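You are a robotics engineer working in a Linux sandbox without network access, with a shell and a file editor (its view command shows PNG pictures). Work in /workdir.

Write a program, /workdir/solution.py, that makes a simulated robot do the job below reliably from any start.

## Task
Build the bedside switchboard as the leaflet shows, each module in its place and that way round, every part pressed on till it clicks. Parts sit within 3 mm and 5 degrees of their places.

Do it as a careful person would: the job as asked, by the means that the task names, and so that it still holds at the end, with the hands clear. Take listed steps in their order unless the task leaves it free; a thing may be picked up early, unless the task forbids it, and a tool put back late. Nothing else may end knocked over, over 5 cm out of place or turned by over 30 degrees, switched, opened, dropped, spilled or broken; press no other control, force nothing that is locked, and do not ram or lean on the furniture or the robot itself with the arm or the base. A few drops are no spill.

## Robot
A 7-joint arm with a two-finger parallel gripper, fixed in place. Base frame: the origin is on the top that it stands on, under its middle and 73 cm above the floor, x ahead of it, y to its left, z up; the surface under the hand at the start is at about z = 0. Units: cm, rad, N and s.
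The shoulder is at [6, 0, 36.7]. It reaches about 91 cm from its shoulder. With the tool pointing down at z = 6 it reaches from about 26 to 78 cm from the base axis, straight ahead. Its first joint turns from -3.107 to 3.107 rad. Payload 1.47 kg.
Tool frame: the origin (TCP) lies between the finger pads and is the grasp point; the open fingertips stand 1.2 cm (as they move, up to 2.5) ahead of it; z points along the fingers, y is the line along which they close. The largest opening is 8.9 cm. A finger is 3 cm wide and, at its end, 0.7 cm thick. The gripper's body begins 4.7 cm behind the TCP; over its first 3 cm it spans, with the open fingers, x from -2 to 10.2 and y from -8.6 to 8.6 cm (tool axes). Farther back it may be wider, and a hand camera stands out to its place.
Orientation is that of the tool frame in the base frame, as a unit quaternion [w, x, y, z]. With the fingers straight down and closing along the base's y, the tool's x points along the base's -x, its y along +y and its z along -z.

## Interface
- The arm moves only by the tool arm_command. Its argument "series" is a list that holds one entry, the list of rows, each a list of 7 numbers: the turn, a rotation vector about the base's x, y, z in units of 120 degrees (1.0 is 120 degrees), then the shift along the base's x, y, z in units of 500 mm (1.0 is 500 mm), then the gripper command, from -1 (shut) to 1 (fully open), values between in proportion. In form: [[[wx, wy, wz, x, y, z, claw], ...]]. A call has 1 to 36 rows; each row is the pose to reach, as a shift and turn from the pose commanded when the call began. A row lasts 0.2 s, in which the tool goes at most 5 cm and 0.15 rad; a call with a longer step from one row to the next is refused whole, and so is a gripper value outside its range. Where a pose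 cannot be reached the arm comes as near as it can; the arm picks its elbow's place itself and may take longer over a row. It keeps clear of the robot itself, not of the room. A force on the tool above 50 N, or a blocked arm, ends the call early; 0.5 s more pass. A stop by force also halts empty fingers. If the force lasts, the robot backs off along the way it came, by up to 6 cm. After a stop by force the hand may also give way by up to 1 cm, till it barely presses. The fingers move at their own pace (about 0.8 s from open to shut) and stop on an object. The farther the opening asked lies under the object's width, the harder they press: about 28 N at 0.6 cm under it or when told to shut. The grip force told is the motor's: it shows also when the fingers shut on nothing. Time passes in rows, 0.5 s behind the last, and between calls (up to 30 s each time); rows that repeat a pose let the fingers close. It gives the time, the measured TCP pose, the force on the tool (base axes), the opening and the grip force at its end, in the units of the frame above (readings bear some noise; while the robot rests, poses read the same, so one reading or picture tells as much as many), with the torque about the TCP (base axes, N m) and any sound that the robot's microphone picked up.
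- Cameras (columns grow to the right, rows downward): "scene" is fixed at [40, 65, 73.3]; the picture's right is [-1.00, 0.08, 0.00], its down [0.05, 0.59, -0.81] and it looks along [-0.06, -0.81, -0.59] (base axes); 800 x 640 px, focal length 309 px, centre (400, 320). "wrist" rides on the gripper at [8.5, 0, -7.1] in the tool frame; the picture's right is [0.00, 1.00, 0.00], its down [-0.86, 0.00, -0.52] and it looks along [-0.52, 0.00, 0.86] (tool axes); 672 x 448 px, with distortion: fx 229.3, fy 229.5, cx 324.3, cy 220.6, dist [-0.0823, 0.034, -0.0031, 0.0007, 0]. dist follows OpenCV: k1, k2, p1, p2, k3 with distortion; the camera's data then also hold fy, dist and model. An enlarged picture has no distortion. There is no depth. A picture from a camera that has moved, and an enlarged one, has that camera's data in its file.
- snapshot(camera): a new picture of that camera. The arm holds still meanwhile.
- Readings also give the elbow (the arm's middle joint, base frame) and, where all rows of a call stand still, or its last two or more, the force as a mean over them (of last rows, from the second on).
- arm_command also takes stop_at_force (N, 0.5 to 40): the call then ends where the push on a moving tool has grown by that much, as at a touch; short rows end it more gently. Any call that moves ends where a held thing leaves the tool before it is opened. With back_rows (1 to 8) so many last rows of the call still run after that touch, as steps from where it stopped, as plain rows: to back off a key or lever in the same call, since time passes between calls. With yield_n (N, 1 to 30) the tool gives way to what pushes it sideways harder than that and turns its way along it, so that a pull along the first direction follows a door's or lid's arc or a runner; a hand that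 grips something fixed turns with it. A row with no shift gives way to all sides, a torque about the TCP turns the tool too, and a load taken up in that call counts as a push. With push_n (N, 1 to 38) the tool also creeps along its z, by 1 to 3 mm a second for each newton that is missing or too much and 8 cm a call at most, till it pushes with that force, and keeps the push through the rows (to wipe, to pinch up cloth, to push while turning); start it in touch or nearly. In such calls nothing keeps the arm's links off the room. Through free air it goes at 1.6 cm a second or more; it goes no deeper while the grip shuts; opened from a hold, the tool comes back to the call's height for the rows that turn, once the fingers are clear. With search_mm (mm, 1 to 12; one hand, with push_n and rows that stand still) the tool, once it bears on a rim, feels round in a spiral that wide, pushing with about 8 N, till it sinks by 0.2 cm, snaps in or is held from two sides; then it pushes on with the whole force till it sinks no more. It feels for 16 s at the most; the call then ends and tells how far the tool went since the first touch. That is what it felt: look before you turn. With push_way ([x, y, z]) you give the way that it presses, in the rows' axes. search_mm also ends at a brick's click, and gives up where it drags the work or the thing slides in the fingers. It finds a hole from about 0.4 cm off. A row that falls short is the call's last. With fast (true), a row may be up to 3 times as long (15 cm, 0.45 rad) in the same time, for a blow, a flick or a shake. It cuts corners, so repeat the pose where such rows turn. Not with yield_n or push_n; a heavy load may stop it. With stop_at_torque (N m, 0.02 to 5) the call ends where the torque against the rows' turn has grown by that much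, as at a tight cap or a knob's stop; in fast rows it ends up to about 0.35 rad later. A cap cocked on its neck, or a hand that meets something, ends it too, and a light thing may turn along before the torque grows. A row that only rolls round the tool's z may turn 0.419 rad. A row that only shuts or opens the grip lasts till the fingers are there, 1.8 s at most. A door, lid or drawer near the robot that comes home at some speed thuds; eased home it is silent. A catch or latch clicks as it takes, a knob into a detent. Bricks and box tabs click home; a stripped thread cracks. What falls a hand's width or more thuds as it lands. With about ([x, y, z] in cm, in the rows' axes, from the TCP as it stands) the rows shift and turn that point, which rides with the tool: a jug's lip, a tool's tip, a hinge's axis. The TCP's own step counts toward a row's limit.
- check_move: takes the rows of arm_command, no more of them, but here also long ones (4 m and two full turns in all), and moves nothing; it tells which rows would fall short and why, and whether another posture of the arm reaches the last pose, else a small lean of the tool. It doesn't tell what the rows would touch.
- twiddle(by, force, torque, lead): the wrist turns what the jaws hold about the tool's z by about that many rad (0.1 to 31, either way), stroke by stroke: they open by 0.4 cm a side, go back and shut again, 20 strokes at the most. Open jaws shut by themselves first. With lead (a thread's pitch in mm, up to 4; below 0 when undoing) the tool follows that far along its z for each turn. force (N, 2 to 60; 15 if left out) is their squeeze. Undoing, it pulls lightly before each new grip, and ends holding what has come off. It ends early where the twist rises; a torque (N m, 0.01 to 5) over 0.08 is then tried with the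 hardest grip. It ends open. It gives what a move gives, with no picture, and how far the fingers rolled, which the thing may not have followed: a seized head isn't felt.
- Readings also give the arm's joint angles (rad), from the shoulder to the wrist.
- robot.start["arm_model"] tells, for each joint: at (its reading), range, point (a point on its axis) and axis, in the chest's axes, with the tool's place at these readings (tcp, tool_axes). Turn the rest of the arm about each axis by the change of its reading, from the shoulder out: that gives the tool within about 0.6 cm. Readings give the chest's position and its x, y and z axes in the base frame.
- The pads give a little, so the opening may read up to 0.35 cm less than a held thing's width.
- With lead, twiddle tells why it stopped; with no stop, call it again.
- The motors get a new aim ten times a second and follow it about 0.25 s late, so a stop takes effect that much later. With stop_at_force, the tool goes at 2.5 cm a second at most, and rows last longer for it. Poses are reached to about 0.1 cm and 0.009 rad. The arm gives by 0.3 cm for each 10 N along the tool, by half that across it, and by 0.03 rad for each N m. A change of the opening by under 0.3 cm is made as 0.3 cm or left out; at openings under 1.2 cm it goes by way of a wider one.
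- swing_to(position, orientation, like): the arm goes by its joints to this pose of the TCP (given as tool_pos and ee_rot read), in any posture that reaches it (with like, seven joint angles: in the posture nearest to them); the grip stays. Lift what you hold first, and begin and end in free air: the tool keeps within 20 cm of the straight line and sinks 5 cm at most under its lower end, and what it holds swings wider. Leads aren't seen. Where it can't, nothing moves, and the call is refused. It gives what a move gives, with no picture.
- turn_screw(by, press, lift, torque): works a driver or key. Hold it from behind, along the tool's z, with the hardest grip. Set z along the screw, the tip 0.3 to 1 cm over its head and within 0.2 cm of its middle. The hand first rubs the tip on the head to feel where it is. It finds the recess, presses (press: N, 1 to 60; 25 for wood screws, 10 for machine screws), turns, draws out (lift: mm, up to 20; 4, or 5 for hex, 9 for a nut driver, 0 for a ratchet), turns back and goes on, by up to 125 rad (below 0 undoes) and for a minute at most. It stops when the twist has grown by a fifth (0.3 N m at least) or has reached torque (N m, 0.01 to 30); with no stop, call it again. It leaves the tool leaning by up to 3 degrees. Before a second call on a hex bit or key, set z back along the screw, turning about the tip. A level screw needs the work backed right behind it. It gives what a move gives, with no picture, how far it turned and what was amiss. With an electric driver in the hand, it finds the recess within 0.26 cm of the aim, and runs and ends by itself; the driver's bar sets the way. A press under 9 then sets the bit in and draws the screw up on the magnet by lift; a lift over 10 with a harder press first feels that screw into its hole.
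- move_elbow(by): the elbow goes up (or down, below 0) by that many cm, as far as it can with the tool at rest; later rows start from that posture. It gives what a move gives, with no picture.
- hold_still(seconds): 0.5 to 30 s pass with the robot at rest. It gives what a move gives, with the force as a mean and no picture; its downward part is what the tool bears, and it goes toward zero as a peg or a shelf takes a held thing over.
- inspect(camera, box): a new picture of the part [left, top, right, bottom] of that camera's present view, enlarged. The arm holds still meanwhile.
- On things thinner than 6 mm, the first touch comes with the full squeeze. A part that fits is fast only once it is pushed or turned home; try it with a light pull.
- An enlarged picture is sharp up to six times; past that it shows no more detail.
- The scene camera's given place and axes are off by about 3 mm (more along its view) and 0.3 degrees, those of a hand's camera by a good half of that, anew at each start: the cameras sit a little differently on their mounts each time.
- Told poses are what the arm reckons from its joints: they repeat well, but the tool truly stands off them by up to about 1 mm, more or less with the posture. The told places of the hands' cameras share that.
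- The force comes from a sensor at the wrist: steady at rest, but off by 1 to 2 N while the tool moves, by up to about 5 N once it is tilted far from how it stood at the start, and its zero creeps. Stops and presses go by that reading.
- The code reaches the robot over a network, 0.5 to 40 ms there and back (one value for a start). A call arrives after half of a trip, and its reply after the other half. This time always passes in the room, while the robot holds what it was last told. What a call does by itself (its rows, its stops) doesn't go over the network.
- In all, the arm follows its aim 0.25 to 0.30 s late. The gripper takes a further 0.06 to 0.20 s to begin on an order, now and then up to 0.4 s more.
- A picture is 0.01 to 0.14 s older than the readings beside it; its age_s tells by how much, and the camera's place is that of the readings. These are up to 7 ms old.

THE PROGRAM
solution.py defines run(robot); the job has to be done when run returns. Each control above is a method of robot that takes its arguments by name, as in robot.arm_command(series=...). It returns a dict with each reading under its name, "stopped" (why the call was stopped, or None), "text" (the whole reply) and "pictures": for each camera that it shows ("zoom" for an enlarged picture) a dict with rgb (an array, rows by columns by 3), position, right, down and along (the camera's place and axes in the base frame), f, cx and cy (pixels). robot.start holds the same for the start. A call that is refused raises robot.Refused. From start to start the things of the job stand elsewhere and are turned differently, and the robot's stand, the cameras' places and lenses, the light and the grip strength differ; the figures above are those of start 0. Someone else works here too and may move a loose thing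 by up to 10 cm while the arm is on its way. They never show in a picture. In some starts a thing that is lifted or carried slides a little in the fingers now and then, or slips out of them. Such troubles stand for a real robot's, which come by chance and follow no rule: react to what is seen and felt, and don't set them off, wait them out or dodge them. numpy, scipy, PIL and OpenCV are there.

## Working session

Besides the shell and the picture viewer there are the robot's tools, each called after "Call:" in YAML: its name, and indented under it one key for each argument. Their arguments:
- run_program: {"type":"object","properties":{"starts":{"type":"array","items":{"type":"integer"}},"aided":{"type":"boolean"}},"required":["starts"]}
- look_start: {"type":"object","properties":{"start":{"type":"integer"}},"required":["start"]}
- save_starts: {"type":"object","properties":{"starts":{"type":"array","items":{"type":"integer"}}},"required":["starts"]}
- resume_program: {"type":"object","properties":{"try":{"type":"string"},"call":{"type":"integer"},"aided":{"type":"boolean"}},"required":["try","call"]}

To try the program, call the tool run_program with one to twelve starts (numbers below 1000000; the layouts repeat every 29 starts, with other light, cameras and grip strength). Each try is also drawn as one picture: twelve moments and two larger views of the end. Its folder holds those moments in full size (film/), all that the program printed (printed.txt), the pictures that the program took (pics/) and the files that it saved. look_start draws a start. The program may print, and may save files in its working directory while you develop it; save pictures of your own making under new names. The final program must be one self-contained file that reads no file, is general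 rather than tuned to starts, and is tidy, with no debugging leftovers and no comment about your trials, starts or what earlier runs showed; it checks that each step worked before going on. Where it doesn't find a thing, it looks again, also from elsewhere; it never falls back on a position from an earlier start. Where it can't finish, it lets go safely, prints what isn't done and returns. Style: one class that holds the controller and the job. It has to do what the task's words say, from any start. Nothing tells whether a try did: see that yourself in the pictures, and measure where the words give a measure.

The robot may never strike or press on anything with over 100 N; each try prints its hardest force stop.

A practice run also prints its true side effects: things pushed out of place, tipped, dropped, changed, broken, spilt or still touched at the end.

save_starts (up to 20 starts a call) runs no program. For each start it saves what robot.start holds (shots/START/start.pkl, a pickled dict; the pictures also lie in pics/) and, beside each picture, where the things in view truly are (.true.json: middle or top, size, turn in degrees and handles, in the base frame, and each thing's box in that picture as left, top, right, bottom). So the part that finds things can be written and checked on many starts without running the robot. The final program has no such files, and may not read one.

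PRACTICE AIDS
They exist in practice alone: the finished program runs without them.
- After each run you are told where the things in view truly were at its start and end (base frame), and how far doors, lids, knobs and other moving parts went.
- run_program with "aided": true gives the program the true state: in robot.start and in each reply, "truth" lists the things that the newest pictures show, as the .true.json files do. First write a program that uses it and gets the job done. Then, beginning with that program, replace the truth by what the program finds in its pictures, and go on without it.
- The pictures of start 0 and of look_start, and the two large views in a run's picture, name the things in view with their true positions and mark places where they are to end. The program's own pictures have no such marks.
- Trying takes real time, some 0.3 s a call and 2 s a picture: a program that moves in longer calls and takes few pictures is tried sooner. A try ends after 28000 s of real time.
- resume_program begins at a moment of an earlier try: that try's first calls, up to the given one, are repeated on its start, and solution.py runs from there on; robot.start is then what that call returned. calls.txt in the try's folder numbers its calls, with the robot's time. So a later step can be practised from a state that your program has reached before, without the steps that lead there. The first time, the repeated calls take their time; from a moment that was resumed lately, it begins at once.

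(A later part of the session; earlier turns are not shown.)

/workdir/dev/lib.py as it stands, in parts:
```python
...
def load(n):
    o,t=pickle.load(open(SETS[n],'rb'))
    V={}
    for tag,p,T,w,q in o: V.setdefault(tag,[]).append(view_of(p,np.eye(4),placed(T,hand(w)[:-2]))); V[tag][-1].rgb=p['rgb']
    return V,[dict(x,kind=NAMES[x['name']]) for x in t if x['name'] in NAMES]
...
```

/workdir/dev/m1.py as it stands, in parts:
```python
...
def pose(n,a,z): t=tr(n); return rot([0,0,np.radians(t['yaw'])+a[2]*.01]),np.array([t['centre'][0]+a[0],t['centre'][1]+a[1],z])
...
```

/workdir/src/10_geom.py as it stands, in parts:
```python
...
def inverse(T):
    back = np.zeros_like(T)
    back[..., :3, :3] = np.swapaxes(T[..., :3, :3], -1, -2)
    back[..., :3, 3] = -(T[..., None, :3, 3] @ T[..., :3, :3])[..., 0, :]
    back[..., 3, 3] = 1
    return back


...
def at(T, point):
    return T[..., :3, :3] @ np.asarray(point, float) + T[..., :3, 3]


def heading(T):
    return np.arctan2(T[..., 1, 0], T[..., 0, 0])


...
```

```bash
cd /workdir; cat src/10_geom.py; cat src/15_parts.py
```

```text
"""Builds the bedside switchboard: grid frame, eleven modules, cover plate and two knobs.

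Lengths are in cm and angles in rad. A pose is a 4 x 4 matrix. A block is a box given as five
rows: its middle, its three axes and its half sizes. Most functions take whole batches of them.
"""
from contextlib import suppress
from functools import cache
from types import SimpleNamespace

import cv2
import numpy as np
from scipy import ndimage
from scipy.optimize import linear_sum_assignment
from scipy.sparse.csgraph import dijkstra
from scipy.spatial.transform import Rotation

# ---------------------------------------------------------------------------------- geometry

X, Y, Z = np.eye(3)


def unit(v):
    return v / np.maximum(np.linalg.norm(v, axis=-1, keepdims=True), 1e-9)


def turn(vector):
    """The pose that turns by a rotation vector."""
    vector = np.asarray(vector, float)
    T = np.tile(np.eye(4), vector.shape[:-1] + (1, 1))
    T[..., :3, :3] = Rotation.from_rotvec(vector.reshape(-1, 3)).as_matrix().reshape(vector.shape + (3,))
    return T


def spin(axis, angle):
    return turn(np.multiply.outer(angle, axis))


def shift(vector):
    vector = np.asarray(vector, float)
    T = np.tile(np.eye(4), vector.shape[:-1] + (1, 1))
    T[..., :3, 3] = vector
    return T


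def inverse(T):
    back = np.zeros_like(T)
    back[..., :3, :3] = np.swapaxes(T[..., :3, :3], -1, -2)
    back[..., :3, 3] = -(T[..., None, :3, 3] @ T[..., :3, :3])[..., 0, :]
    back[..., 3, 3] = 1
    return back


def rotation_vector(T):
    return Rotation.from_matrix(T[..., :3, :3].reshape(-1, 3, 3)).as_rotvec().reshape(T.shape[:-2] + (3,))


def carry(T, points):
    """Points (n, 3) as the poses T carry them."""
    return np.asarray(points, float) @ np.swapaxes(T[..., :3, :3], -1, -2) + T[..., None, :3, 3]


def at(T, point):
    return T[..., :3, :3] @ np.asarray(point, float) + T[..., :3, 3]


def heading(T):
    return np.arctan2(T[..., 1, 0], T[..., 0, 0])


def lattice(*axes):
    return np.stack(np.meshgrid(*axes, indexing="ij"), -1).reshape(-1, len(axes)).astype(float)


def blocks(*spans):
    """Blocks from spans (x0, x1, y0, y1, z0, z1)."""
    s = np.array(spans, float).reshape(-1, 3, 2)
    axes = np.tile(np.eye(3), (len(s), 1, 1))
    return np.concatenate([s.mean(2)[:, None], axes, np.abs(s[:, None, :, 1] - s[:, None, :, 0]) / 2], 1)


def placed(T, B):
    """Blocks (n, 5, 3) as the poses T carry them."""
    out = B @ np.swapaxes(T[..., None, :3, :3], -1, -2)
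    out[..., 0, :] += T[..., None, :3, 3]
    out[..., 4, :] = B[:, 4]
    return out


def grown(B, by):
    B = B.copy()
    B[..., 4, :] += by
    return B


def corners(B):
    signs = lattice([-1, 1], [-1, 1], [-1, 1])
    return (B[:, None, 0] + (signs * B[:, None, 4]) @ B[:, 1:4]).reshape(-1, 3)


def in_blocks(points, B):
    """Points (..., 3) in the frame of each block: (..., n, 3)."""
    flat = B[:, 1:4].reshape(-1, 3)
    return (points @ flat.T).reshape(points.shape[:-1] + (len(B), 3)) - (B[:, 1:4] @ B[:, 0, :, None])[..., 0]


def distance(points, B):
    """Signed distance of points (..., 3) from each block: (..., n)."""
    over = np.abs(in_blocks(points, B)) - B[:, 4]
    return np.linalg.norm(np.maximum(over, 0), axis=-1) + np.minimum(over.max(-1), 0)


def separation(A, B):
    """The widest gap between pairs of blocks along any separating axis; below 0 they overlap."""
    R = A[:, 1:4] @ B[:, 1:4].transpose(0, 2, 1)
    t = (A[:, 1:4] @ (B[:, 0] - A[:, 0])[..., None])[..., 0]
    a, b, Q = A[:, 4], B[:, 4], np.abs(R)
    by_a = np.abs(t) - a - (Q @ b[..., None])[..., 0]
    by_b = np.abs((t[:, None] @ R)[:, 0]) - b - (a[:, None] @ Q)[:, 0]
    i, j = [1, 2, 0], [2, 0, 1]
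    by_edges = (np.abs(t[:, j, None] * R[:, i] - t[:, i, None] * R[:, j]) - a[:, i, None] * Q[:, j]
                - a[:, j, None] * Q[:, i] - b[:, None, i] * Q[:, :, j] - b[:, None, j] * Q[:, :, i] - 1e-4)
    by_edges = by_edges / np.sqrt(np.maximum(1 - R * R, 1e-6))
    return np.concatenate([by_a, by_b, by_edges.reshape(-1, 9)], 1).max(1)


def in_batches(function):
    """Makes a function work through the rows of its first argument a few hundred at a time."""
    def batched(rows, *more):
        return np.concatenate([function(some, *more) for some in np.array_split(rows, len(rows) // 300 + 1)])
    return batched


@in_batches
def clearance(T, moving, fixed, limit=3.0):
    """For each pose, the gap between the blocks it carries and the fixed ones, up to a limit."""
    T = T.reshape(-1, 4, 4)
    gap = np.full(len(T), float(limit))
    radius = np.linalg.norm(moving[:, 4], axis=1)
    if len(T):
        reach = (np.linalg.norm(moving[:, 0], axis=1) + radius).max() + limit
        middle = T[:, :3, 3].mean(0)
        fixed = fixed[distance(middle, fixed) < reach + np.linalg.norm(T[:, :3, 3] - middle, axis=1).max()]
    if len(T) and len(fixed):
        A = placed(T, moving)
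        n, m, k = np.nonzero(distance(A[:, :, 0], fixed) < radius[:, None] + limit)
        np.minimum.at(gap, n, separation(A[n, m], fixed[k]))
    return gap


def hidden(points, eye, B):
    """Which points a block hides from the eye."""
    if not len(B):
        return np.zeros(points.shape[:-1], bool)
    start = in_blocks(points, B)
    way = in_blocks(np.asarray(eye, float), B) - start
    way[np.abs(way) < 1e-9] = 1e-9
    a, b = (-B[:, 4] - start) / way, (B[:, 4] - start) / way
    return (np.minimum(np.maximum(a, b).min(-1), 1) > np.maximum(np.minimum(a, b).max(-1), 0)).any(-1)


# ---------------------------------------------------------------------------------- the robot

# The arm's links, the joint ranges that are used, and the hand's camera in the tool frame.
LINKS = np.array([[6, 0, 36.7], [0, 0, 0], [0, 0, 29.3], [5.25, 0, 0], [-7.75, 0, 34.25],
                  [0, 0, 0], [-7.6, 0, 9.7], [0, 0, 15.0]])
SHOULDER = LINKS[0]
LOW = np.array([-2.6, -0.95, -1.3, 0.44, -2.4, -1.2, -3.0])
HIGH = np.array([2.6, 1.9, 1.3, 3.13, 2.4, 2.3, 3.0])
DOWN = np.diag([-1.0, 1, -1, 1])
CAMERA = np.array([[0, -0.8564, -0.5164, 8.5], [1, 0, 0, 0], [0, -0.5164, 0.8564, -7.1], [0, 0, 0, 1]])
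WIDEST, CRAMPED = 8.88, 2.9

# The robot's own stand, and the zone that it keeps clear round its column.
POLE = blocks((-14, -7, 13, 20, 10, 110))
STAND = np.concatenate([
    blocks((-13.8, 14.05, -13.7, 21.6, 6.6, 10.3), (-1, 12.4, -6.4, 6.4, 10, 11.5),
           (1, 11, -5, 5, 10, 30), (0, 12, -7, 7, 27, 43)),
    POLE, placed(spin(Z, np.arange(4) * np.pi / 4), blocks((-12.6, 12.6, -5.2, 5.2, 0, 7)))[:, 0]])
KEEP_OUT = placed(shift(6 * X) @ spin(Z, np.arange(4) * np.pi / 4), blocks((-8.3, 8.3, -3.45, 3.45, 10, 43)))[:, 0]


def lead(opening):
    """How far the fingertips stand ahead of the TCP."""
    return float(np.interp(opening, [0, 0.8, 2.2, 4.4, 6.7, 8.9], [2.45, 2.52, 2.53, 2.39, 1.99, 1.27]))


def fingers(opening, shut=None):
    """Both fingers and their links; with shut, all that the pads sweep between the two openings."""
    shut = opening if shut is None else shut
    y, tip = opening / 2, lead(opening)
    one = [(-1.52, 1.52, shut / 2, y + 0.7, tip - 4.3, max(tip, lead(shut))),
           (-0.9, 0.9, y, y + 1.45, tip - 4.5, tip - 0.95), (-1.5, 1.5, y, y + 1.9, tip - 5.6, tip - 3.9),
           (-1.1, 1.1, y, y + 3.6, tip - 8, tip - 5.2), (-0.9, 0.9, y, 6.1 + 0.6 * y, -9, tip - 6.3)]
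    return blocks(*one, *[(a, b, -c, -d, e, f) for a, b, c, d, e, f in one])


HAND = np.concatenate([
    blocks((-2.4, 3.1, -5.3, 5.3, -8.4, -4.7), (-3.9, 3.9, -5.3, 5.3, -19.5, -8.4), (-5.8, -3, -2.8, 2.8, -12.3, -8.2)),
    placed(CAMERA, blocks((-1.6, 1.6, -1.5, 1.5, -3.0, 0.0), (-0.7, 0.7, -1, 7.5, -3.2, -1.0)))])


def hand(opening, shut=None):
    return np.concatenate([fingers(opening, shut), HAND])


def arm(q):
    """For joint angles (n, 7): the tool's poses, and a point on each joint's axis and that axis."""
    x, y, z = (np.tile(v, (len(q), 1)) for v in (X, Y, Z))
    p, points, axes = 0, [], []
    for i, link in enumerate(LINKS):
        p = p + x * link[0] + y * link[1] + z * link[2]
        if i == 7:
            break
        c, s = np.cos(q[:, i, None]), np.sin(q[:, i, None])
        points.append(p)
        axes.append(y if i % 2 else z)
        x, y, z = (c * x - s * z, y, s * x + c * z) if i % 2 else (c * x + s * y, c * y - s * x, z)
    T = shift(p)
    T[:, :3, :3] = np.stack([-x, -y, z], 2)
    return T, np.stack(points, 1), np.stack(axes, 1)


def settle_joints(T, q, rounds=18):
    """Joint angles for the poses T, sought from q on, and whether they reach them."""
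    q = np.clip(q, LOW, HIGH)
    ease = np.array([1, 1, 0.25, 1, 1, 1, 1])
    for k in range(rounds + 1):
        now, points, axes = arm(q)
        error = np.concatenate([(T - now)[:, :3, 3] / 25, rotation_vector(T @ inverse(now))], 1)
        if k == rounds:
            break
        J = np.concatenate([np.cross(axes, now[:, None, :3, 3] - points) / 25, axes], 2)
        pull = (J @ error[..., None])[..., 0]
        free = ease * ~(((q <= LOW) & (pull < 0)) | ((q >= HIGH) & (pull > 0)))
        J = J * free[..., None]
        damping = 2e-5 + 0.05 * (error ** 2).sum(1)[:, None, None]
        step = free * (J @ np.linalg.solve(J.transpose(0, 2, 1) @ J + damping * np.eye(6), error[..., None]))[..., 0]
        q = np.clip(q + step / np.maximum(1, np.abs(step).max(1, keepdims=True) / 0.5), LOW, HIGH)
    return q, np.linalg.norm(error, axis=1) < 2e-3


def posture_guess(T, flipped):
    """Joint angles with the elbow up that come near the poses T, the wrist flipped or not."""
    q = np.zeros((len(T), 7))
    behind = at(T, [0, 0, -24.7]) - SHOULDER
    wrist = behind - 7.6 * unit(behind * [1, 1, 0])
    upper, fore = np.hypot(5.25, 29.3), np.hypot(7.75, 34.25)
    for _ in range(3):
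        out, far = np.hypot(wrist[:, 0], wrist[:, 1]), np.clip(np.linalg.norm(wrist, axis=1), 14, 64.6)
        q[:, 0] = np.arctan2(wrist[:, 1], wrist[:, 0])
        q[:, 1] = np.arctan2(out, wrist[:, 2]) - np.arccos((upper ** 2 + far ** 2 - fore ** 2) / (2 * upper * far)) - 0.177
        q[:, 3] = np.arccos((far ** 2 - upper ** 2 - fore ** 2) / (2 * upper * fore)) + 0.4
        forearm = spin(Z, q[:, 0]) @ spin(Y, q[:, 1] + q[:, 3])
        M = forearm.transpose(0, 2, 1)[:, :3, :3] @ (T[:, :3, :3] * [-1, -1, 1])
        sign = -1 if flipped else 1
        q[:, 4] = np.arctan2(sign * M[:, 1, 2], sign * M[:, 0, 2])
        q[:, 5] = sign * np.arccos(np.clip(M[:, 2, 2], -1, 1))
        q[:, 6] = np.arctan2(sign * M[:, 2, 1], -sign * M[:, 2, 0])
        wrist = 0.3 * wrist + 0.7 * (behind + 7.6 * (T @ spin(Z, np.pi - q[:, 6]))[:, :3, 0])
    return q


def hand_clearance(T, moving, fixed, limit=3.0):
    """The gap to the blocks and the stand. The zone that the robot keeps clear round its column is a margin in itself."""
    return np.minimum(clearance(T, moving, np.concatenate([STAND, fixed]), limit), 8 * clearance(T, moving, KEEP_OUT, limit / 8))


@in_batches
def arm_clearance(q, fixed):
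    """The gap between the arm's links, taken as balls, and the blocks."""
    _, points, axes = arm(q)
    elbow, wrist = points[:, 3], points[:, 5]
    balls = [(0.5 * (points[:, 1] + elbow), 8), (elbow, 9), (wrist - 28 * axes[:, 4], 6), (wrist - 19 * axes[:, 4], 5.5),
             (wrist - 9 * axes[:, 4], 5.5), (wrist, 6), (points[:, 6] - 8 * axes[:, 6], 5), (points[:, 6], 4)]
    middles, radii = np.stack([b[0] for b in balls], 1), np.array([b[1] for b in balls])
    gap = np.minimum((distance(middles, fixed).min(2) - radii).min(1), distance(elbow, POLE)[:, 0] - 4.5)
    return np.minimum(gap, (distance(middles[:, 3:], STAND).min(2) - radii[3:]).min(1))


def awkwardness(q):
    """A cost for postures near the joints' limits, with the elbow near the pole or with the wrist twisted."""
    room = np.minimum(q - LOW, HIGH - q)
    twist = 0.25 * np.abs(q[:, 4]) + 0.8 * np.abs(q[:, 2]) + 2 * np.clip(0.4 - q[:, 5], 0, 0.5)
    return (np.maximum(0, 0.3 - room) * 4).sum(1) + twist + 0.3 * np.maximum(0, 11.5 - distance(arm(q)[1][:, 3], POLE)[:, 0])


def postures(T, fixed, near):
    """The best posture for each pose and its cost, which is infinite where there is none."""
    q, cost = np.zeros((len(T), 7)), np.full(len(T), np.inf)
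    sought = np.flatnonzero(np.linalg.norm(at(T, [0, 0, -24.7]) - SHOULDER, axis=1) < 72.5)
    if len(sought):
        both = np.concatenate([T[sought]] * 2)
        found, reached = settle_joints(both, np.concatenate([posture_guess(T[sought], f) for f in (False, True)]))
        price = awkwardness(found)
        price[~reached | (price > CRAMPED) | (arm_clearance(found, fixed) < 1.0)] = np.inf
        price += 0.35 * np.abs(found - near).max(1)
        best = price.reshape(2, -1).argmin(0) * len(sought) + np.arange(len(sought))
        q[sought], cost[sought] = found[best], price[best]
    return q, cost


def sweep(start, end):
    """The postures that a swing passes through."""
    return np.linspace(start, end, int(np.abs(end - start).max() / 0.035) + 2)


def shortest_way(stops, passable):
    """The stops on a short way from the first posture to the second, or None. Legs are tested only when needed."""
    lengths = np.linalg.norm((stops[:, None] - stops) * [1.5, 1.5, 1, 1, 0.6, 0.6, 0.4], axis=2)
    costs, proven = 0.7 + lengths + 0.15 * lengths ** 2, set()
    for _ in range(costs.size):
        before, way = dijkstra(costs, indices=1, return_predecessors=True)[1], [0]
        if before[0] < 0:
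            break
        for _ in stops:
            way += [before[way[-1]]] if way[-1] != 1 else []
        for leg in set(zip(way, way[1:])) - proven:
            if not passable(*stops[list(leg)]):
                costs[leg] = costs[leg[::-1]] = np.inf
                break
            proven.add(leg)
        else:
            return stops[way[1:]]
    return None


def route(start, goal, moving, fixed):
    """Postures to swing through from start to goal, clear of the fixed blocks, or None."""
    def gaps(q):
        return np.minimum(hand_clearance(arm(q)[0], moving, fixed), arm_clearance(q, fixed) + 1)

    def free(q):
        away = np.linalg.norm(arm(q)[0][:, None, :3, 3] - places, axis=2)
        return gaps(q) > np.minimum(2.3, (spare + 0.1 * away).min(1))

    ends = np.array([start, goal])
    places, spare = arm(ends)[0][:, :3, 3], gaps(ends) - 0.25
    if free(sweep(start, goal)).all():
        return [goal]
    bases = np.linspace(start, goal, 5)
    T = arm(bases)[0]
    inward = (42 - np.linalg.norm(T[:, :2, 3], axis=1, keepdims=True)) * unit(T[:, :3, 3] * [1, 1, 0])
    moves = [-7 * T[:, :3, 2]] + [up * Z + draw * inward for up, draw in ((6, 0), (11, 0.3), (15, 0.75), (21, 1))]
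    raised = settle_joints((shift(moves) @ T).reshape(-1, 4, 4), np.tile(bases, (len(moves), 1)), 8)[0]
    chance = np.random.default_rng(0)
    for spread in (0, 0.6, 1, 1.5):
        strays = raised + chance.normal(0, spread * np.array([0.25, 0.2, 0, 0.25, 0.35, 0.35, 0.35]), raised.shape)
        stops = np.clip(np.concatenate([raised[-10:], strays]) if spread else raised, LOW, HIGH)
        way = shortest_way(np.concatenate([ends, stops[free(stops)]]), lambda a, b: free(sweep(a, b)).all())
        if way is not None:
            return way
    return None


# ---------------------------------------------------------------------------------- the things

# The site is the frame on the table under the case's middle, with the case's red post at -x, +y.
# The table, the board and what the arm has to keep off are given in it.
BOARD_TOP = 1.7
ROOM = blocks((-200, 200, -200, 200, -20, 0), (-41, 41, -14, 18, 0, BOARD_TOP), (-200, 200, 42, 70, 0, 200),
              (61, 90, -200, 200, 0, 200), (-200, 200, 22.5, 45, 53, 200), (-200, 200, 31, 45, 45, 53),
              (-52, -34, 22.5, 36, 0, 5.5))
NOT_PARTS = blocks((-10, 10, -7.5, 7.5, 1.7, 6.5), (-53, -33, 21, 36, 0, 3))
LEANING = spin(X, 1.103)
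UNKNOWN_LEAFLET = placed(shift(18.3 * Y) @ LEANING, blocks((-30, 30, 0, 30, -12, 0)))


def unknown_room(y):
    """All that the room may take up, so long as nothing is known but that the hand began at this y."""
    ahead = placed(spin(Z, np.linspace(-1.6, 1.6, 9)), blocks((50, 90, -90, 90, 45, 200), (52, 90, -90, 90, 0, 22)))
    beside = blocks((-200, 200, -200, min(y - 16, -28), 0, 200), (-200, 200, max(y + 16, 28), 200, 0, 200))
    return np.concatenate([blocks((-200, 200, -200, 200, -20, 12)), beside, *ahead])


def outline(ring, z, up, bevel=0.0, step=0.4, bright=0):
    """Marks along a level edge, whose ring runs anticlockwise round the solid.

    A mark is its place, the two faces' normals, and three numbers: its bevel, whether it also shows
    where both faces are in view, and whether the level face is the brighter side.
    """
    marks = []
    for a, b in zip(ring, np.roll(ring, -1, 0)):
        count = max(1, round(np.linalg.norm(b - a) / step))
        outward = unit(np.array([b[1] - a[1], a[0] - b[0], 0]))
        marks += [[[*(a + s * (b - a)), z], outward, up * Z, [bevel, 1, bright]] for s in np.linspace(0, 1, count + 2)[1:-1]]
    return np.array(marks)


def uprights(ring, heights, bevel=0.0, crease=1):
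    """Marks along the upright edges of a prism."""
    sides = np.roll(ring, -1, 0) - ring
    outward = unit(np.column_stack([sides[:, 1], -sides[:, 0], np.zeros(len(ring))]))
    return np.array([[[*ring[i], z], outward[i - 1], outward[i], [bevel, crease, 0]] for i in range(len(ring)) for z in heights])


def oblong(x, y, middle=(0, 0)):
    return np.array([[-x, -y], [x, -y], [x, y], [-x, y]]) + middle


def circle(radius, count):
    angle = np.arange(count) * 2 * np.pi / count
    return radius * np.column_stack([np.cos(angle), np.sin(angle)])


def shape(solid, *marks):
    return SimpleNamespace(blocks=solid, marks=np.concatenate(marks))


def module(half, *tops):
    """A module, with its origin under the middle of its body."""
    body, cap = oblong(half - 0.1, 2.0), oblong(half, 2.25)
    solid = blocks((0.1 - half, half - 0.1, -2, 2, 0, 2.2), (-half, half, -2.25, 2.25, 2.2, 3.3), *tops)
    return shape(solid, outline(body, 0, -1, 0.2), uprights(body, np.linspace(0.45, 1.9, 5)),
                 outline(cap, 2.2, -1), outline(cap, 3.3, 1, 0.1), uprights(cap, [2.45, 2.7, 2.95]))


# The grid's slots (x, y, half width), and the modules that the leaflet puts in them.
PITCH, ROW = 2.3, 3.5
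SLOTS = [(x * PITCH, ROW, 1.04) for x in np.arange(6) - 2.5] + [(-2 * PITCH, -ROW, 2.19)] + \
        [(x * PITCH, -ROW, 1.04) for x in np.arange(4) - 0.5]
ORDER = ["indicator", "switch", "switch", "switch", "dimmer", "fan", "socket", "red", "switch", "charger", "blank"]
NARROW, PLATES = set(ORDER) - {"socket"}, ("grid", "cover")
ROCKER, SHAFT = (-0.87, 0.87, -1.9, 1.9, 3.3, 3.6), (-0.3, 0.3, -0.3, 0.3, 3.3, 4.3)
GRID_RIM = np.array([[-10, -7.5], [10, -7.5], [10, 7.5], [-8.25, 7.5], [-8.25, 5.75], [-10, 5.75]])
SHAPES = {
    "case": shape(blocks((-10, 10, -7.5, -7.2, 0, 4.8), (-10, 10, 7.2, 7.5, 0, 4.8), (-10, -9.7, -7.5, 7.5, 0, 4.8),
                         (9.7, 10, -7.5, 7.5, 0, 4.8), (-10, -8.45, 5.95, 7.5, 0, 5.6), (-8, 8, -8.9, 8.9, 0, 1.3),
                         (-11.4, 11.4, -6, 6, 0, 1.3)),
                  outline(oblong(10, 7.5), 4.8, 1, step=0.6, bright=1), uprights(oblong(10, 7.5), np.linspace(1, 4.2, 6)),
                  outline(oblong(0.775, 0.775, (-9.225, 6.725)), 5.6, 1)),
    "grid": shape(blocks((-10, 10, -7.5, 7.5, 0, 1.4)), outline(GRID_RIM, 1.4, 1, step=0.6),
                  *[outline(oblong(half, 2.05, (x, y))[::-1], 1.4, 1, step=0.7) for x, y, half in SLOTS]),
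    "cover": shape(blocks((-10.45, 10.45, -7.95, 7.95, 0, 1.6)), outline(oblong(10.45, 7.95), 1.6, 1, step=0.6),
                   *[outline(oblong(7, 2.35, (0, y))[::-1], 1.6, 1, step=0.6) for y in (-ROW, ROW)]),
    "knob": shape(blocks((-0.9, 0.9, -0.9, 0.9, 0, 1.5)), outline(circle(0.93, 20), 0, -1),
                  outline(circle(0.93, 20), 1.5, 1, 0.15), uprights(circle(0.93, 20), np.linspace(0.2, 1.2, 5), crease=0)),
    "leaflet": shape(blocks((-21.4, 21.4, 0, 30.2, -12, 0.5)), outline(oblong(21, 14.85, (0, 14.85)), 0, 1, step=0.5, bright=1)),
    "socket": module(2.25), "charger": module(1.1), "blank": module(1.1), "switch": module(1.1, ROCKER),
    "red": module(1.1, ROCKER), "dimmer": module(1.1, SHAFT), "fan": module(1.1, SHAFT),
    "indicator": module(1.1, (-0.7, 0.7, -1.6, 1.6, 3.3, 3.5))}


def new_part(kind, pose, match=1.0):
    """A thing of the job, with how well it matched the pictures, and how often it has been put down and pressed.

    Its step is its cap's tones less its body's, top the tones of its face, and seam how dark a line runs round that.
    Its misfits are the kinds in whose place it would not click.
    """
    return SimpleNamespace(kind=kind, pose=pose, match=match, moves=0, tries=0, step=None, top=None, seam=None, misfits=[])


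def look_of(kind):
    """The kind whose outline a part is sought by."""
    return "blank" if kind in NARROW else kind


def middle_of(kind):
    solid = corners(SHAPES[kind].blocks[:2])
    return (solid.min(0) + solid.max(0)) / 2


def solid_of(part):
    return placed(part.pose, SHAPES[part.kind].blocks)
```

View /workdir/runs/031_start142/film.png

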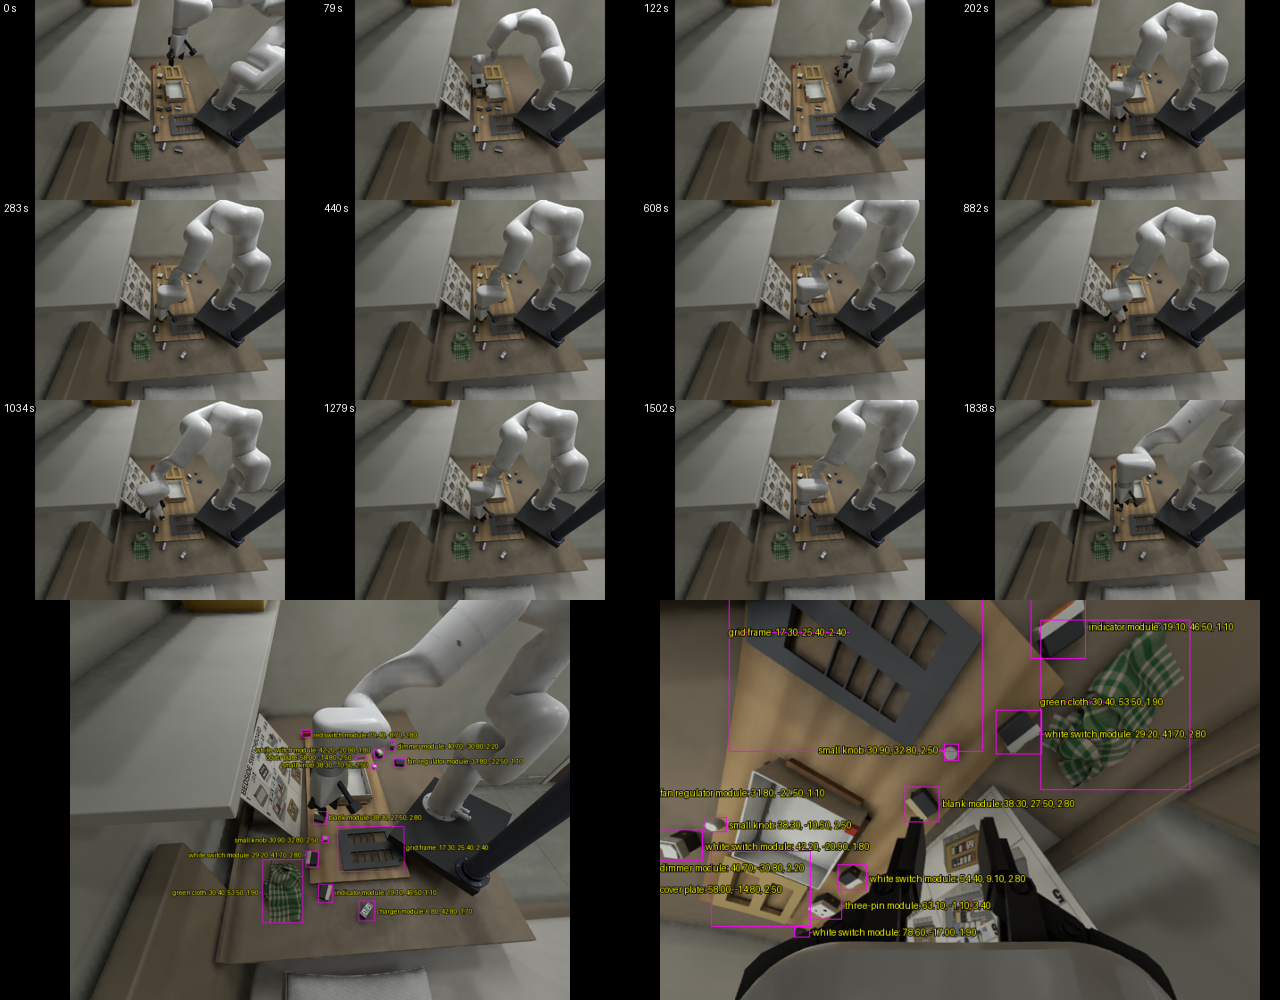

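```bash
cd /workdir/dev; cat lib.py | head -80; cat t_mock.py | head -150; ls
```

```text
import glob,pickle,time,sys
for _f in sorted(glob.glob('/workdir/src/[0-9]*.py')): exec(compile(open(_f).read(),_f,'exec'))
np.set_printoptions(suppress=True,precision=2,linewidth=200)
NAMES={'surface case':'case','grid frame':'grid','cover plate':'cover','indicator module':'indicator','white switch module':'switch','dimmer module':'dimmer','fan regulator module':'fan','three-pin module':'socket','red switch module':'red','charger module':'charger','blank module':'blank','small knob':'knob'}
SETS={int(f.split('start')[1].split('/')[0]):f for f in glob.glob('/workdir/runs/01[24]*/survey.pkl')}
def load(n):
    o,t=pickle.load(open(SETS[n],'rb'))
    V={}
    for tag,p,T,w,q in o: V.setdefault(tag,[]).append(view_of(p,np.eye(4),placed(T,hand(w)[:-2]))); V[tag][-1].rgb=p['rgb']
    return V,[dict(x,kind=NAMES[x['name']]) for x in t if x['name'] in NAMES]
def mont(ims,c,w,name):
    ims=[cv2.resize(i,(w,w*i.shape[0]//i.shape[1]),interpolation=cv2.INTER_AREA) for i in ims]
    for k in range(-len(ims)%c): ims.append(ims[0]*0)
    cv2.imwrite(name,np.vstack([np.hstack(ims[i:i+c]) for i in range(0,len(ims),c)]))
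def draw(view,things,im=None):
    im=(255*(view.rgb[:,:,::-1]/255)**.7).astype(np.uint8).copy() if im is None else im
    for kind,T in things:
        p=edges_in_view(SHAPES[kind],T,view,blocks())[0]
        for u in project(view,p)[0]: cv2.circle(im,(int(u[0]*8),int(u[1]*8)),9,(0,255,0),-1,16,3)
    return im

def setup(n):
    V,truth=load(n); M,parts=pickle.load(open('/workdir/dev/big.pkl','rb'))[n]; C=parts[0].pose; site=shift([*C[:2,3],0])@spin(Z,heading(C))
    for vs in V.values():
        for v in vs: v.pose=v.told@M
    white=usual(tones_at(carry(site,lattice([-6,-3,0,3,6],[-3,0,3],[2])),V['survey'],blocks()))
    known=np.concatenate([STAND,placed(site,np.concatenate([ROOM[-1:],blocks((-10,10,-7.5,7.5,1.7,6.5),(-53,-33,21,36,0,3))]))]+[solid_of(p) for p in parts[1:]])
    return V,truth,site,white,known

import json,os
def pics_of(run):
    calls=[int(l.split()[0]) for l in open(f'/workdir/runs/{run}/log.txt') if l.split()[1:2]==['photo']]
    return dict(zip(calls,sorted(glob.glob(f'/workdir/runs/{run}/pics/*_zoom.png'))))
def pic(run,call):
    f=pics_of(run)[call]; p=json.load(open(f[:-3]+'json')); p['rgb']=cv2.imread(f)[:,:,::-1].copy(); return p
def state(run,call):
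    n=max(k for k in [int(f.split('state')[-1][:-4]) for f in glob.glob(f'/workdir/runs/{run}/state*.pkl')] if k<=call)
    return SimpleNamespace(**pickle.load(open(f'/workdir/runs/{run}/state{n}.pkl','rb')))

def views_after(run,call,tag='views_of<search_work',n=4):
    """overview + close views of the first search_work after a call"""
    L=[l.split() for l in open(f'/workdir/runs/{run}/log.txt') if l.split()[1:2]==['photo']]
    L=[(int(l[0]),l[2]) for l in L if int(l[0])>call]; S=state(run,call); V=[]
    for c,t in L[:n+1]:
        if t in(tag,'view_from_above<search_work'):
            p=pic(run,c); T=view_of(p,np.eye(4),blocks()).told@inverse(CAMERA); v=view_of(p,S.mount,placed(T,hand(8.88)[:-2])); v.rgb=p['rgb']; V.append(v)
        else: break
    return S,V

def survey_views(run,lo=0,hi=None,tag='views_of<survey',mount=np.eye(4)):
    L=[l.split() for l in open(f'/workdir/runs/{run}/log.txt') if l.split()[1:2]==['photo']]
    L=[int(l[0]) for l in L if int(l[0])>lo and (hi is None or int(l[0])<=hi) and l[2].startswith(tag)]; V=[]
    for c in L[:24]:
        p=pic(run,c); T=view_of(p,np.eye(4),blocks()).told@inverse(CAMERA); v=view_of(p,mount,placed(T,hand(8.88)[:-2])); v.rgb=p['rgb']; v.call=c; V.append(v)
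    return V
from lib import *
import lib
R=pickle.load(open('world.pkl','rb'))
STAT={}
class Mock:
    class Refused(Exception): pass
    def __init__(s,n):
        s.start=pickle.load(open(f'/workdir/shots/{n}/start.pkl','rb')); s.q=np.array([0,-.5,0,2.6,0,1,0.]); s.t=0; s.n=0; s.w=8.88; s.worst=9
        s.start.update(s.rep())
    def rep(s,**k):
        T=arm(s.q[None])[0][0]; x,y,z,w=Rotation.from_matrix(T[:3,:3]).as_quat(); s.n+=1
        return {**dict(tool_pos=T[:3,3],ee_rot=[w,x,y,z],gripper_width=s.w,gripper_force=20,stopped=None,time=s.t,text='',ft_force=[0,0,0]),'joint angles':s.q,**k}
    def swing_to(s,position,orientation,like):
        dt=.7+1.2*np.abs(s.q-like).max()
        if s.f.held:
            for u in np.arange(0,dt,.1): s.under(arm((s.q+u/dt*(np.array(like)-s.q))[None])[0][0],s.t+u)
        s.t+=dt; s.q=np.array(like); return s.rep()
    def under(s,T,t):
        f=s.f
        if 1<t-s.t0<4.5:
            p=at(T@f.hold,middle_of(f.held.kind)); x,y,z=at(inverse(f.site),p)
            def over(B,m=0): return len(B) and (distance(np.array([[p[0],p[1],h] for h in np.arange(0,p[2],.5)]),B)<m).any()
            w='work' if over(f.work_so_far(),.5) or abs(x)<10 and abs(y)<7.5 else 'plate' if any(over(solid_of(q),.5) for q in f.loose if q.kind in PLATES) else 'slab' if over(STAND,.5) else 'leaflet' if over(placed(f.site,f.leaflet),.5) else 'off' if abs(x)>55 or y<-38 else 'part' if any(over(solid_of(q),.5) for q in f.loose) else 'ground'
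            STAT.setdefault((f.held.kind if f.held.kind in PLATES+('knob',) else 'module',w),[]).append(z)
    def arm_command(s,series,**k):
        rows=np.array(series[0]); assert 1<=len(rows)<=36,len(rows)
        r=rows[-1]; T=arm(s.q[None])[0][0]; N=turn(r[:3]*np.radians(120))@T; N[:3,3]=T[:3,3]+r[3:6]*50; q,ok=settle_joints(N[None],s.q[None]); s.q=q[0]
        if not ok[0]: print('   unreachable glide',sys._getframe(2).f_code.co_name,N[:3,3],s.q)
        if not s.f.held: s.t0=s.t+1.4
        else:
            for u in np.arange(0,.5+.2*len(rows),.1): s.under(N,s.t+u)
        o=(r[6]+1)*4.44; s.t+=.5+max(.2*len(rows),np.linalg.norm(r[3:6])*20*('stop_at_force' in k))
        s.w=o+.8 if sys._getframe(2).f_code.co_name=='pick' and 'stop_at_force' not in k or s.f.held else o
        return s.rep(text='heard: snap' if 'push_n' in k else '')
lib.study=lambda *a:None
for n in [int(a) for a in sys.argv[1:]] or sorted(R):
    site,parts,F=R[n]; m=Mock(n); t0=time.time()
    class D(Fitter):
        def find_site(s): s.built=[parts[0]]; s.leaflet=placed(shift(19.5*Y)@LEANING,SHAPES['leaflet'].blocks); s.lay_out(parts[0].pose)
        def survey(s):
            s.surveys+=1
            if s.white is None:
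                s.white=np.zeros(3); s.loose=parts[1:]+F; s.all=list(s.loose)
                for f in s.loose: f.pose=rested(f.kind,f.pose,site); f.moves=f.tries=0
        def search(s,p,r): s.views_of(at(inverse(site),p)[:2],[],28)
        def search_work(s): pass
        def lose(s,p): s.lost_at=p.pose[:3,3]
        def rake(s,p,plan): super().rake(p,plan); print('  raked')
        def travel(s,g):
            if awkwardness(g[None])[0]>2.2: print('   awk',sys._getframe(1).f_code.co_name,s.steps[0][0],awkwardness(g[None]),g,arm(g[None])[0][0,:3,3])
            try: super().travel(g)
            except RuntimeError:
                e=np.array([s.joints,g]); T=arm(e)[0]; print('NOWAY',sys._getframe(1).f_code.co_name,s.steps[0][0],e,T[:,:3,3],T[:,:3,2],hand_clearance(T,s.carried(),s.obstacles()),arm_clearance(e,s.obstacles())); pickle.dump((e,s.carried(),s.obstacles()),open(f'/tmp/nw{n}.pkl','wb')); raise
        def put(s,g,e):
            if len(sys.argv)==2: print('   put',s.held.kind,at(inverse(site),g[:3,3]),g[2,2].round(2),np.linalg.norm(g[:2,3]).round())
            super().put(g,e)
        def photo(s,p): return None
        def confirm(s,p,v): return True
        def name_modules(s): pass
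        def check_hold(s): pass
        def check_work(s):
            q,c=postures(s.site@shift(21*Z)@DOWN@spin(Z,np.array([0,np.pi])),s.obstacles(),s.joints); s.view_from_above(q[c.argmin()])
            if np.isfinite(c).sum()<2: print('   one view only')
    m.f=f=D(m); f.work(); print(n,'calls',m.n,'sim',round(m.t),'cpu',round(time.time()-t0))

for k in sorted(STAT): print(k,len(STAT[k]),np.percentile(STAT[k],[10,50,90]).round())
base0.py
big.pkl
build.sh
collect_tail.py
drop_tail.py
ed.py
exp_head.py
exp_lib.py
final_a.py
guard.py
kin0.py
lib.py
log_tail.py
look0.py
m1.py
m2.py
m3.py
meas.py
mont.py
resume_tail.py
small.pkl
t.py
t15.py
t15b.py
t2.py
t6.py
t_big.py
t_cal.py
t_cover.py
t_far.py
t_hold.py
t_hold2.py
t_hold3.py
t_hold4.py
t_hold5.py
t_hole.py
t_id.py
t_ik.py
t_k.py
t_keep.py
t_keep2.py
t_knob2.py
t_knob3.py
t_knob4.py
t_knob5.py
t_knob6.py
t_knob7.py
t_knob8.py
t_leaf.py
t_leaf2.py
t_mem.py
t_mem2.py
t_mock.py
t_nw.py
t_plan.py
t_rake2.py
t_site.py
t_slot.py
t_small.py
t_surv.py
t_sw23.py
t_work.py
v1.py
v2.py
v3.py
v4.py
v5.py
world.pkl
x_keep.py
x_press.py
x_swing.py
```

```bash
cd /workdir; ls runs | grep -E "start(26|55|84|113)$"; ls shots | tr '\n' ' '; head -60 runs/031_start142/calls.txt | cut -c1-170
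```

```text
027_start26
0 1 10 11 12 13 14 15 16 17 18 19 2 20 21 22 23 24 25 26 27 28 3 4 5 6 7 8 9 1 1.0 s arm_command
2 3.5 s swing_to
3 3.5 s inspect
4 5.5 s swing_to
5 5.6 s inspect
6 5.6 s inspect
7 7.2 s swing_to
8 7.2 s inspect
9 7.3 s inspect
10 10.2 s swing_to
11 10.2 s inspect
12 10.2 s inspect
13 12.8 s swing_to
14 12.8 s inspect
15 12.8 s inspect
16 15.1 s swing_to
17 15.1 s inspect
18 15.2 s inspect
19 16.4 s swing_to
20 18.0 s swing_to
21 18.0 s inspect
22 18.1 s inspect
23 20.2 s swing_to
24 20.2 s inspect
25 20.3 s inspect
26 22.7 s swing_to
27 22.7 s inspect
28 22.7 s inspect
29 25.5 s swing_to
30 25.5 s inspect
31 25.5 s inspect
32 27.1 s swing_to
33 27.1 s inspect
34 27.2 s inspect
35 30.4 s swing_to
36 30.4 s inspect
37 30.4 s inspect
38 33.8 s swing_to
39 33.8 s inspect
40 33.8 s inspect
41 66.5 s swing_to
42 66.5 s inspect
43 70.8 s swing_to
44 70.8 s inspect
45 73.5 s arm_command
46 74.8 s swing_to
47 76.2 s swing_to
48 76.2 s inspect
49 78.8 s arm_command
50 80.5 s arm_command
51 81.9 s arm_command
52 83.5 s swing_to
53 86.2 s swing_to
54 89.7 s arm_command
55 90.7 s arm_command
56 92.0 s arm_command
57 100.2 s arm_command
58 102.2 s swing_to
59 104.0 s swing_to
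60 104.0 s inspect
```

```bash
cd /workdir/dev; cat > t_g.py <<'EOF'
from lib import *
t=json.load(open(glob.glob('/workdir/shots/26/pics/*scene*.true.json')[0]))
for x in (t if isinstance(t,list) else t.get('things',t)): print({k:v for k,v in x.items() if k!='box'})
R=pickle.load(open('world.pkl','rb')); print(sorted(R))
for n in sorted(R):
    site,parts,F=R[n]
    print(n,site[:2,3],np.degrees(heading(site)).round(),[(p.kind,p.pose[:2,3].round(1).tolist(),round(np.degrees(heading(p.pose))),at(inverse(site),p.pose[:3,3])[:2].round().tolist()) for p in parts[1:]])
EOF
python3 t_g.py; grep -n -i "grid" ../runs/027_start26/log.txt | head -20; cat ../runs/027_start26/printed.txt | tail -5
```

```text
{'name': 'grid frame', 'centre': [17.3, 25.4, 2.4], 'size': [20.0, 15.0, 1.4], 'yaw': 46.0, 'tilt': 0, 'foot_top_z': [1.7, 3.1]}
{'name': 'indicator module', 'centre': [19.1, 46.5, 1.1], 'size': [2.2, 4.5, 3.5], 'yaw': 25.0, 'tilt': 87, 'foot_top_z': [-0.1, 2.3]}
{'name': 'white switch module', 'centre': [29.2, 41.7, 2.8], 'size': [2.2, 4.5, 3.6], 'yaw': -146.0, 'tilt': 87, 'foot_top_z': [1.6, 4.0]}
{'name': 'white switch module', 'centre': [54.5, 9.1, 2.8], 'size': [2.2, 4.5, 3.6], 'yaw': -150.0, 'tilt': 87, 'foot_top_z': [1.6, 4.0]}
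{'name': 'white switch module', 'centre': [78.6, -17.0, 1.9], 'size': [2.2, 4.5, 3.6], 'yaw': -53.0, 'tilt': 89, 'foot_top_z': [0.0, 3.9]}
{'name': 'white switch module', 'centre': [28.2, 17.9, 2.8], 'size': [2.2, 4.5, 3.6], 'yaw': -60.0, 'tilt': 87, 'foot_top_z': [1.6, 4.0]}
{'name': 'dimmer module', 'centre': [47.1, 17.8, 2.8], 'size': [2.2, 4.5, 4.3], 'yaw': 140.0, 'tilt': 87, 'foot_top_z': [1.6, 4.0]}
{'name': 'fan regulator module', 'centre': [33.4, 22.8, 2.8], 'size': [2.2, 4.5, 4.3], 'yaw': 146.0, 'tilt': 87, 'foot_top_z': [1.6, 4.0]}
{'name': 'three-pin module', 'centre': [63.1, -1.1, 3.4], 'size': [4.5, 4.5, 3.3], 'yaw': 22.0, 'tilt': 0, 'foot_top_z': [1.7, 5.0]}
{'name': 'red switch module', 'centre': [79.4, -8.7, 2.8], 'size': [2.2, 4.5, 3.6], 'yaw': -42.0, 'tilt': 87, 'foot_top_z': [1.6, 4.0]}
{'name': 'charger module', 'centre': [10.7, 41.4, 1.1], 'size': [2.2, 4.5, 3.3], 'yaw': 119.0, 'tilt': 87, 'foot_top_z': [-0.1, 2.3]}
{'name': 'blank module', 'centre': [38.3, 27.5, 2.8], 'size': [2.2, 4.5, 3.3], 'yaw': 114.0, 'tilt': 87, 'foot_top_z': [1.6, 4.0]}
{'name': 'cover plate', 'centre': [58.0, -14.8, 2.5], 'size': [20.9, 15.9, 1.6], 'yaw': -45.0, 'tilt': 0, 'foot_top_z': [1.7, 3.3]}
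{'name': 'small knob', 'centre': [32.0, 32.0, 2.5], 'size': [1.9, 1.9, 1.5], 'yaw': -91.0, 'tilt': 0, 'foot_top_z': [1.7, 3.2]}
{'name': 'small knob', 'centre': [38.3, -10.5, 2.5], 'size': [1.9, 1.9, 1.5], 'yaw': 146.0, 'tilt': 0, 'foot_top_z': [1.7, 3.2]}
{'name': 'switchboard leaflet', 'centre': [59.1, 29.9, 13.3], 'size': [42.0, 19.3, 26.5], 'yaw': -47.0, 'tilt': 0, 'foot_top_z': [0.0, 26.5]}
[0, 3, 4, 5, 7, 8, 9, 10, 12, 13, 16, 19]
0 [44.89 -1.76] -135.0 [('grid', [53.3, 23.9], -114, [-24.0, -12.0]), ('cover', [24.0, -19.1], -135, [27.0, -3.0])]
3 [33.05  5.54] -90.0 [('grid', [23.0, 33.8], -170, [-28.0, -10.0]), ('cover', [30.6, -21.5], -90, [27.0, -3.0])]
4 [37.85 -1.75] -135.0 [('grid', [52.0, 28.0], -52, [-31.0, -11.0]), ('cover', [17.0, -19.1], -135, [27.0, -2.0])]
5 [ 35.58 -32.9 ] -180.0 [('grid', [63.4, -26.3], 90, [-28.0, -7.0]), ('cover', [8.6, -30.5], -180, [27.0, -2.0])]
7 [ 32.97 -14.51] -90.0 [('grid', [26.1, 20.2], 152, [-35.0, -7.0]), ('cover', [30.5, -41.5], -90, [27.0, -2.0])]
8 [40.77  6.  ] -45.0 [('grid', [18.5, 31.4], 135, [-34.0, 2.0]), ('cover', [58.1, -14.9], -45, [27.0, -3.0])]
9 [40.61  5.95] -45.0 [('grid', [11.4, 31.4], -28, [-39.0, -3.0]), ('cover', [58.0, -14.9], -45, [27.0, -2.0])]
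10 [48.49  1.8 ] -135.0 [('grid', [64.4, 29.7], -100, [-31.0, -8.0]), ('cover', [27.6, -15.6], -135, [27.0, -3.0])]
12 [44.82 -1.74] -135.0 [('grid', [60.0, 25.0], 8, [-30.0, -8.0]), ('cover', [23.9, -19.0], -135, [27.0, -2.0])]
13 [ 32.95 -14.5 ] -90.0 [('grid', [33.9, 13.9], 81, [-28.0, 1.0]), ('cover', [30.4, -41.5], -90, [27.0, -3.0])]
16 [ 30.5  -33.06] -180.0 [('grid', [57.4, -25.2], 107, [-27.0, -8.0]), ('cover', [3.5, -30.6], -180, [27.0, -3.0])]
19 [32.97 15.47] -90.0 [('grid', [25.1, 41.1], -70, [-26.0, -8.0]), ('cover', [30.5, -11.6], -90, [27.0, -2.0])]
41:   confirm grid [-30.19  -2.78   2.33] up 1.00 m 0.87 moved [0. 0. 0.] True 
43:   stock grid [-30.19  -2.78   2.33] up 1.00 m 0.87
59:== step 0 grid call 40 cpu 32
82:   confirm grid [-30.23  -2.79   2.33] up 1.00 m 0.96 moved [-0.04  0.03 -0.  ] True 
89:   hold grid [ 0.    0.02 -0.06] [0. 0. 0.] 
the switch slipped out of the fingers
the blank slipped out of the fingers
the cover slipped out of the fingers
the switchboard is built
sim 1273 calls 661
```

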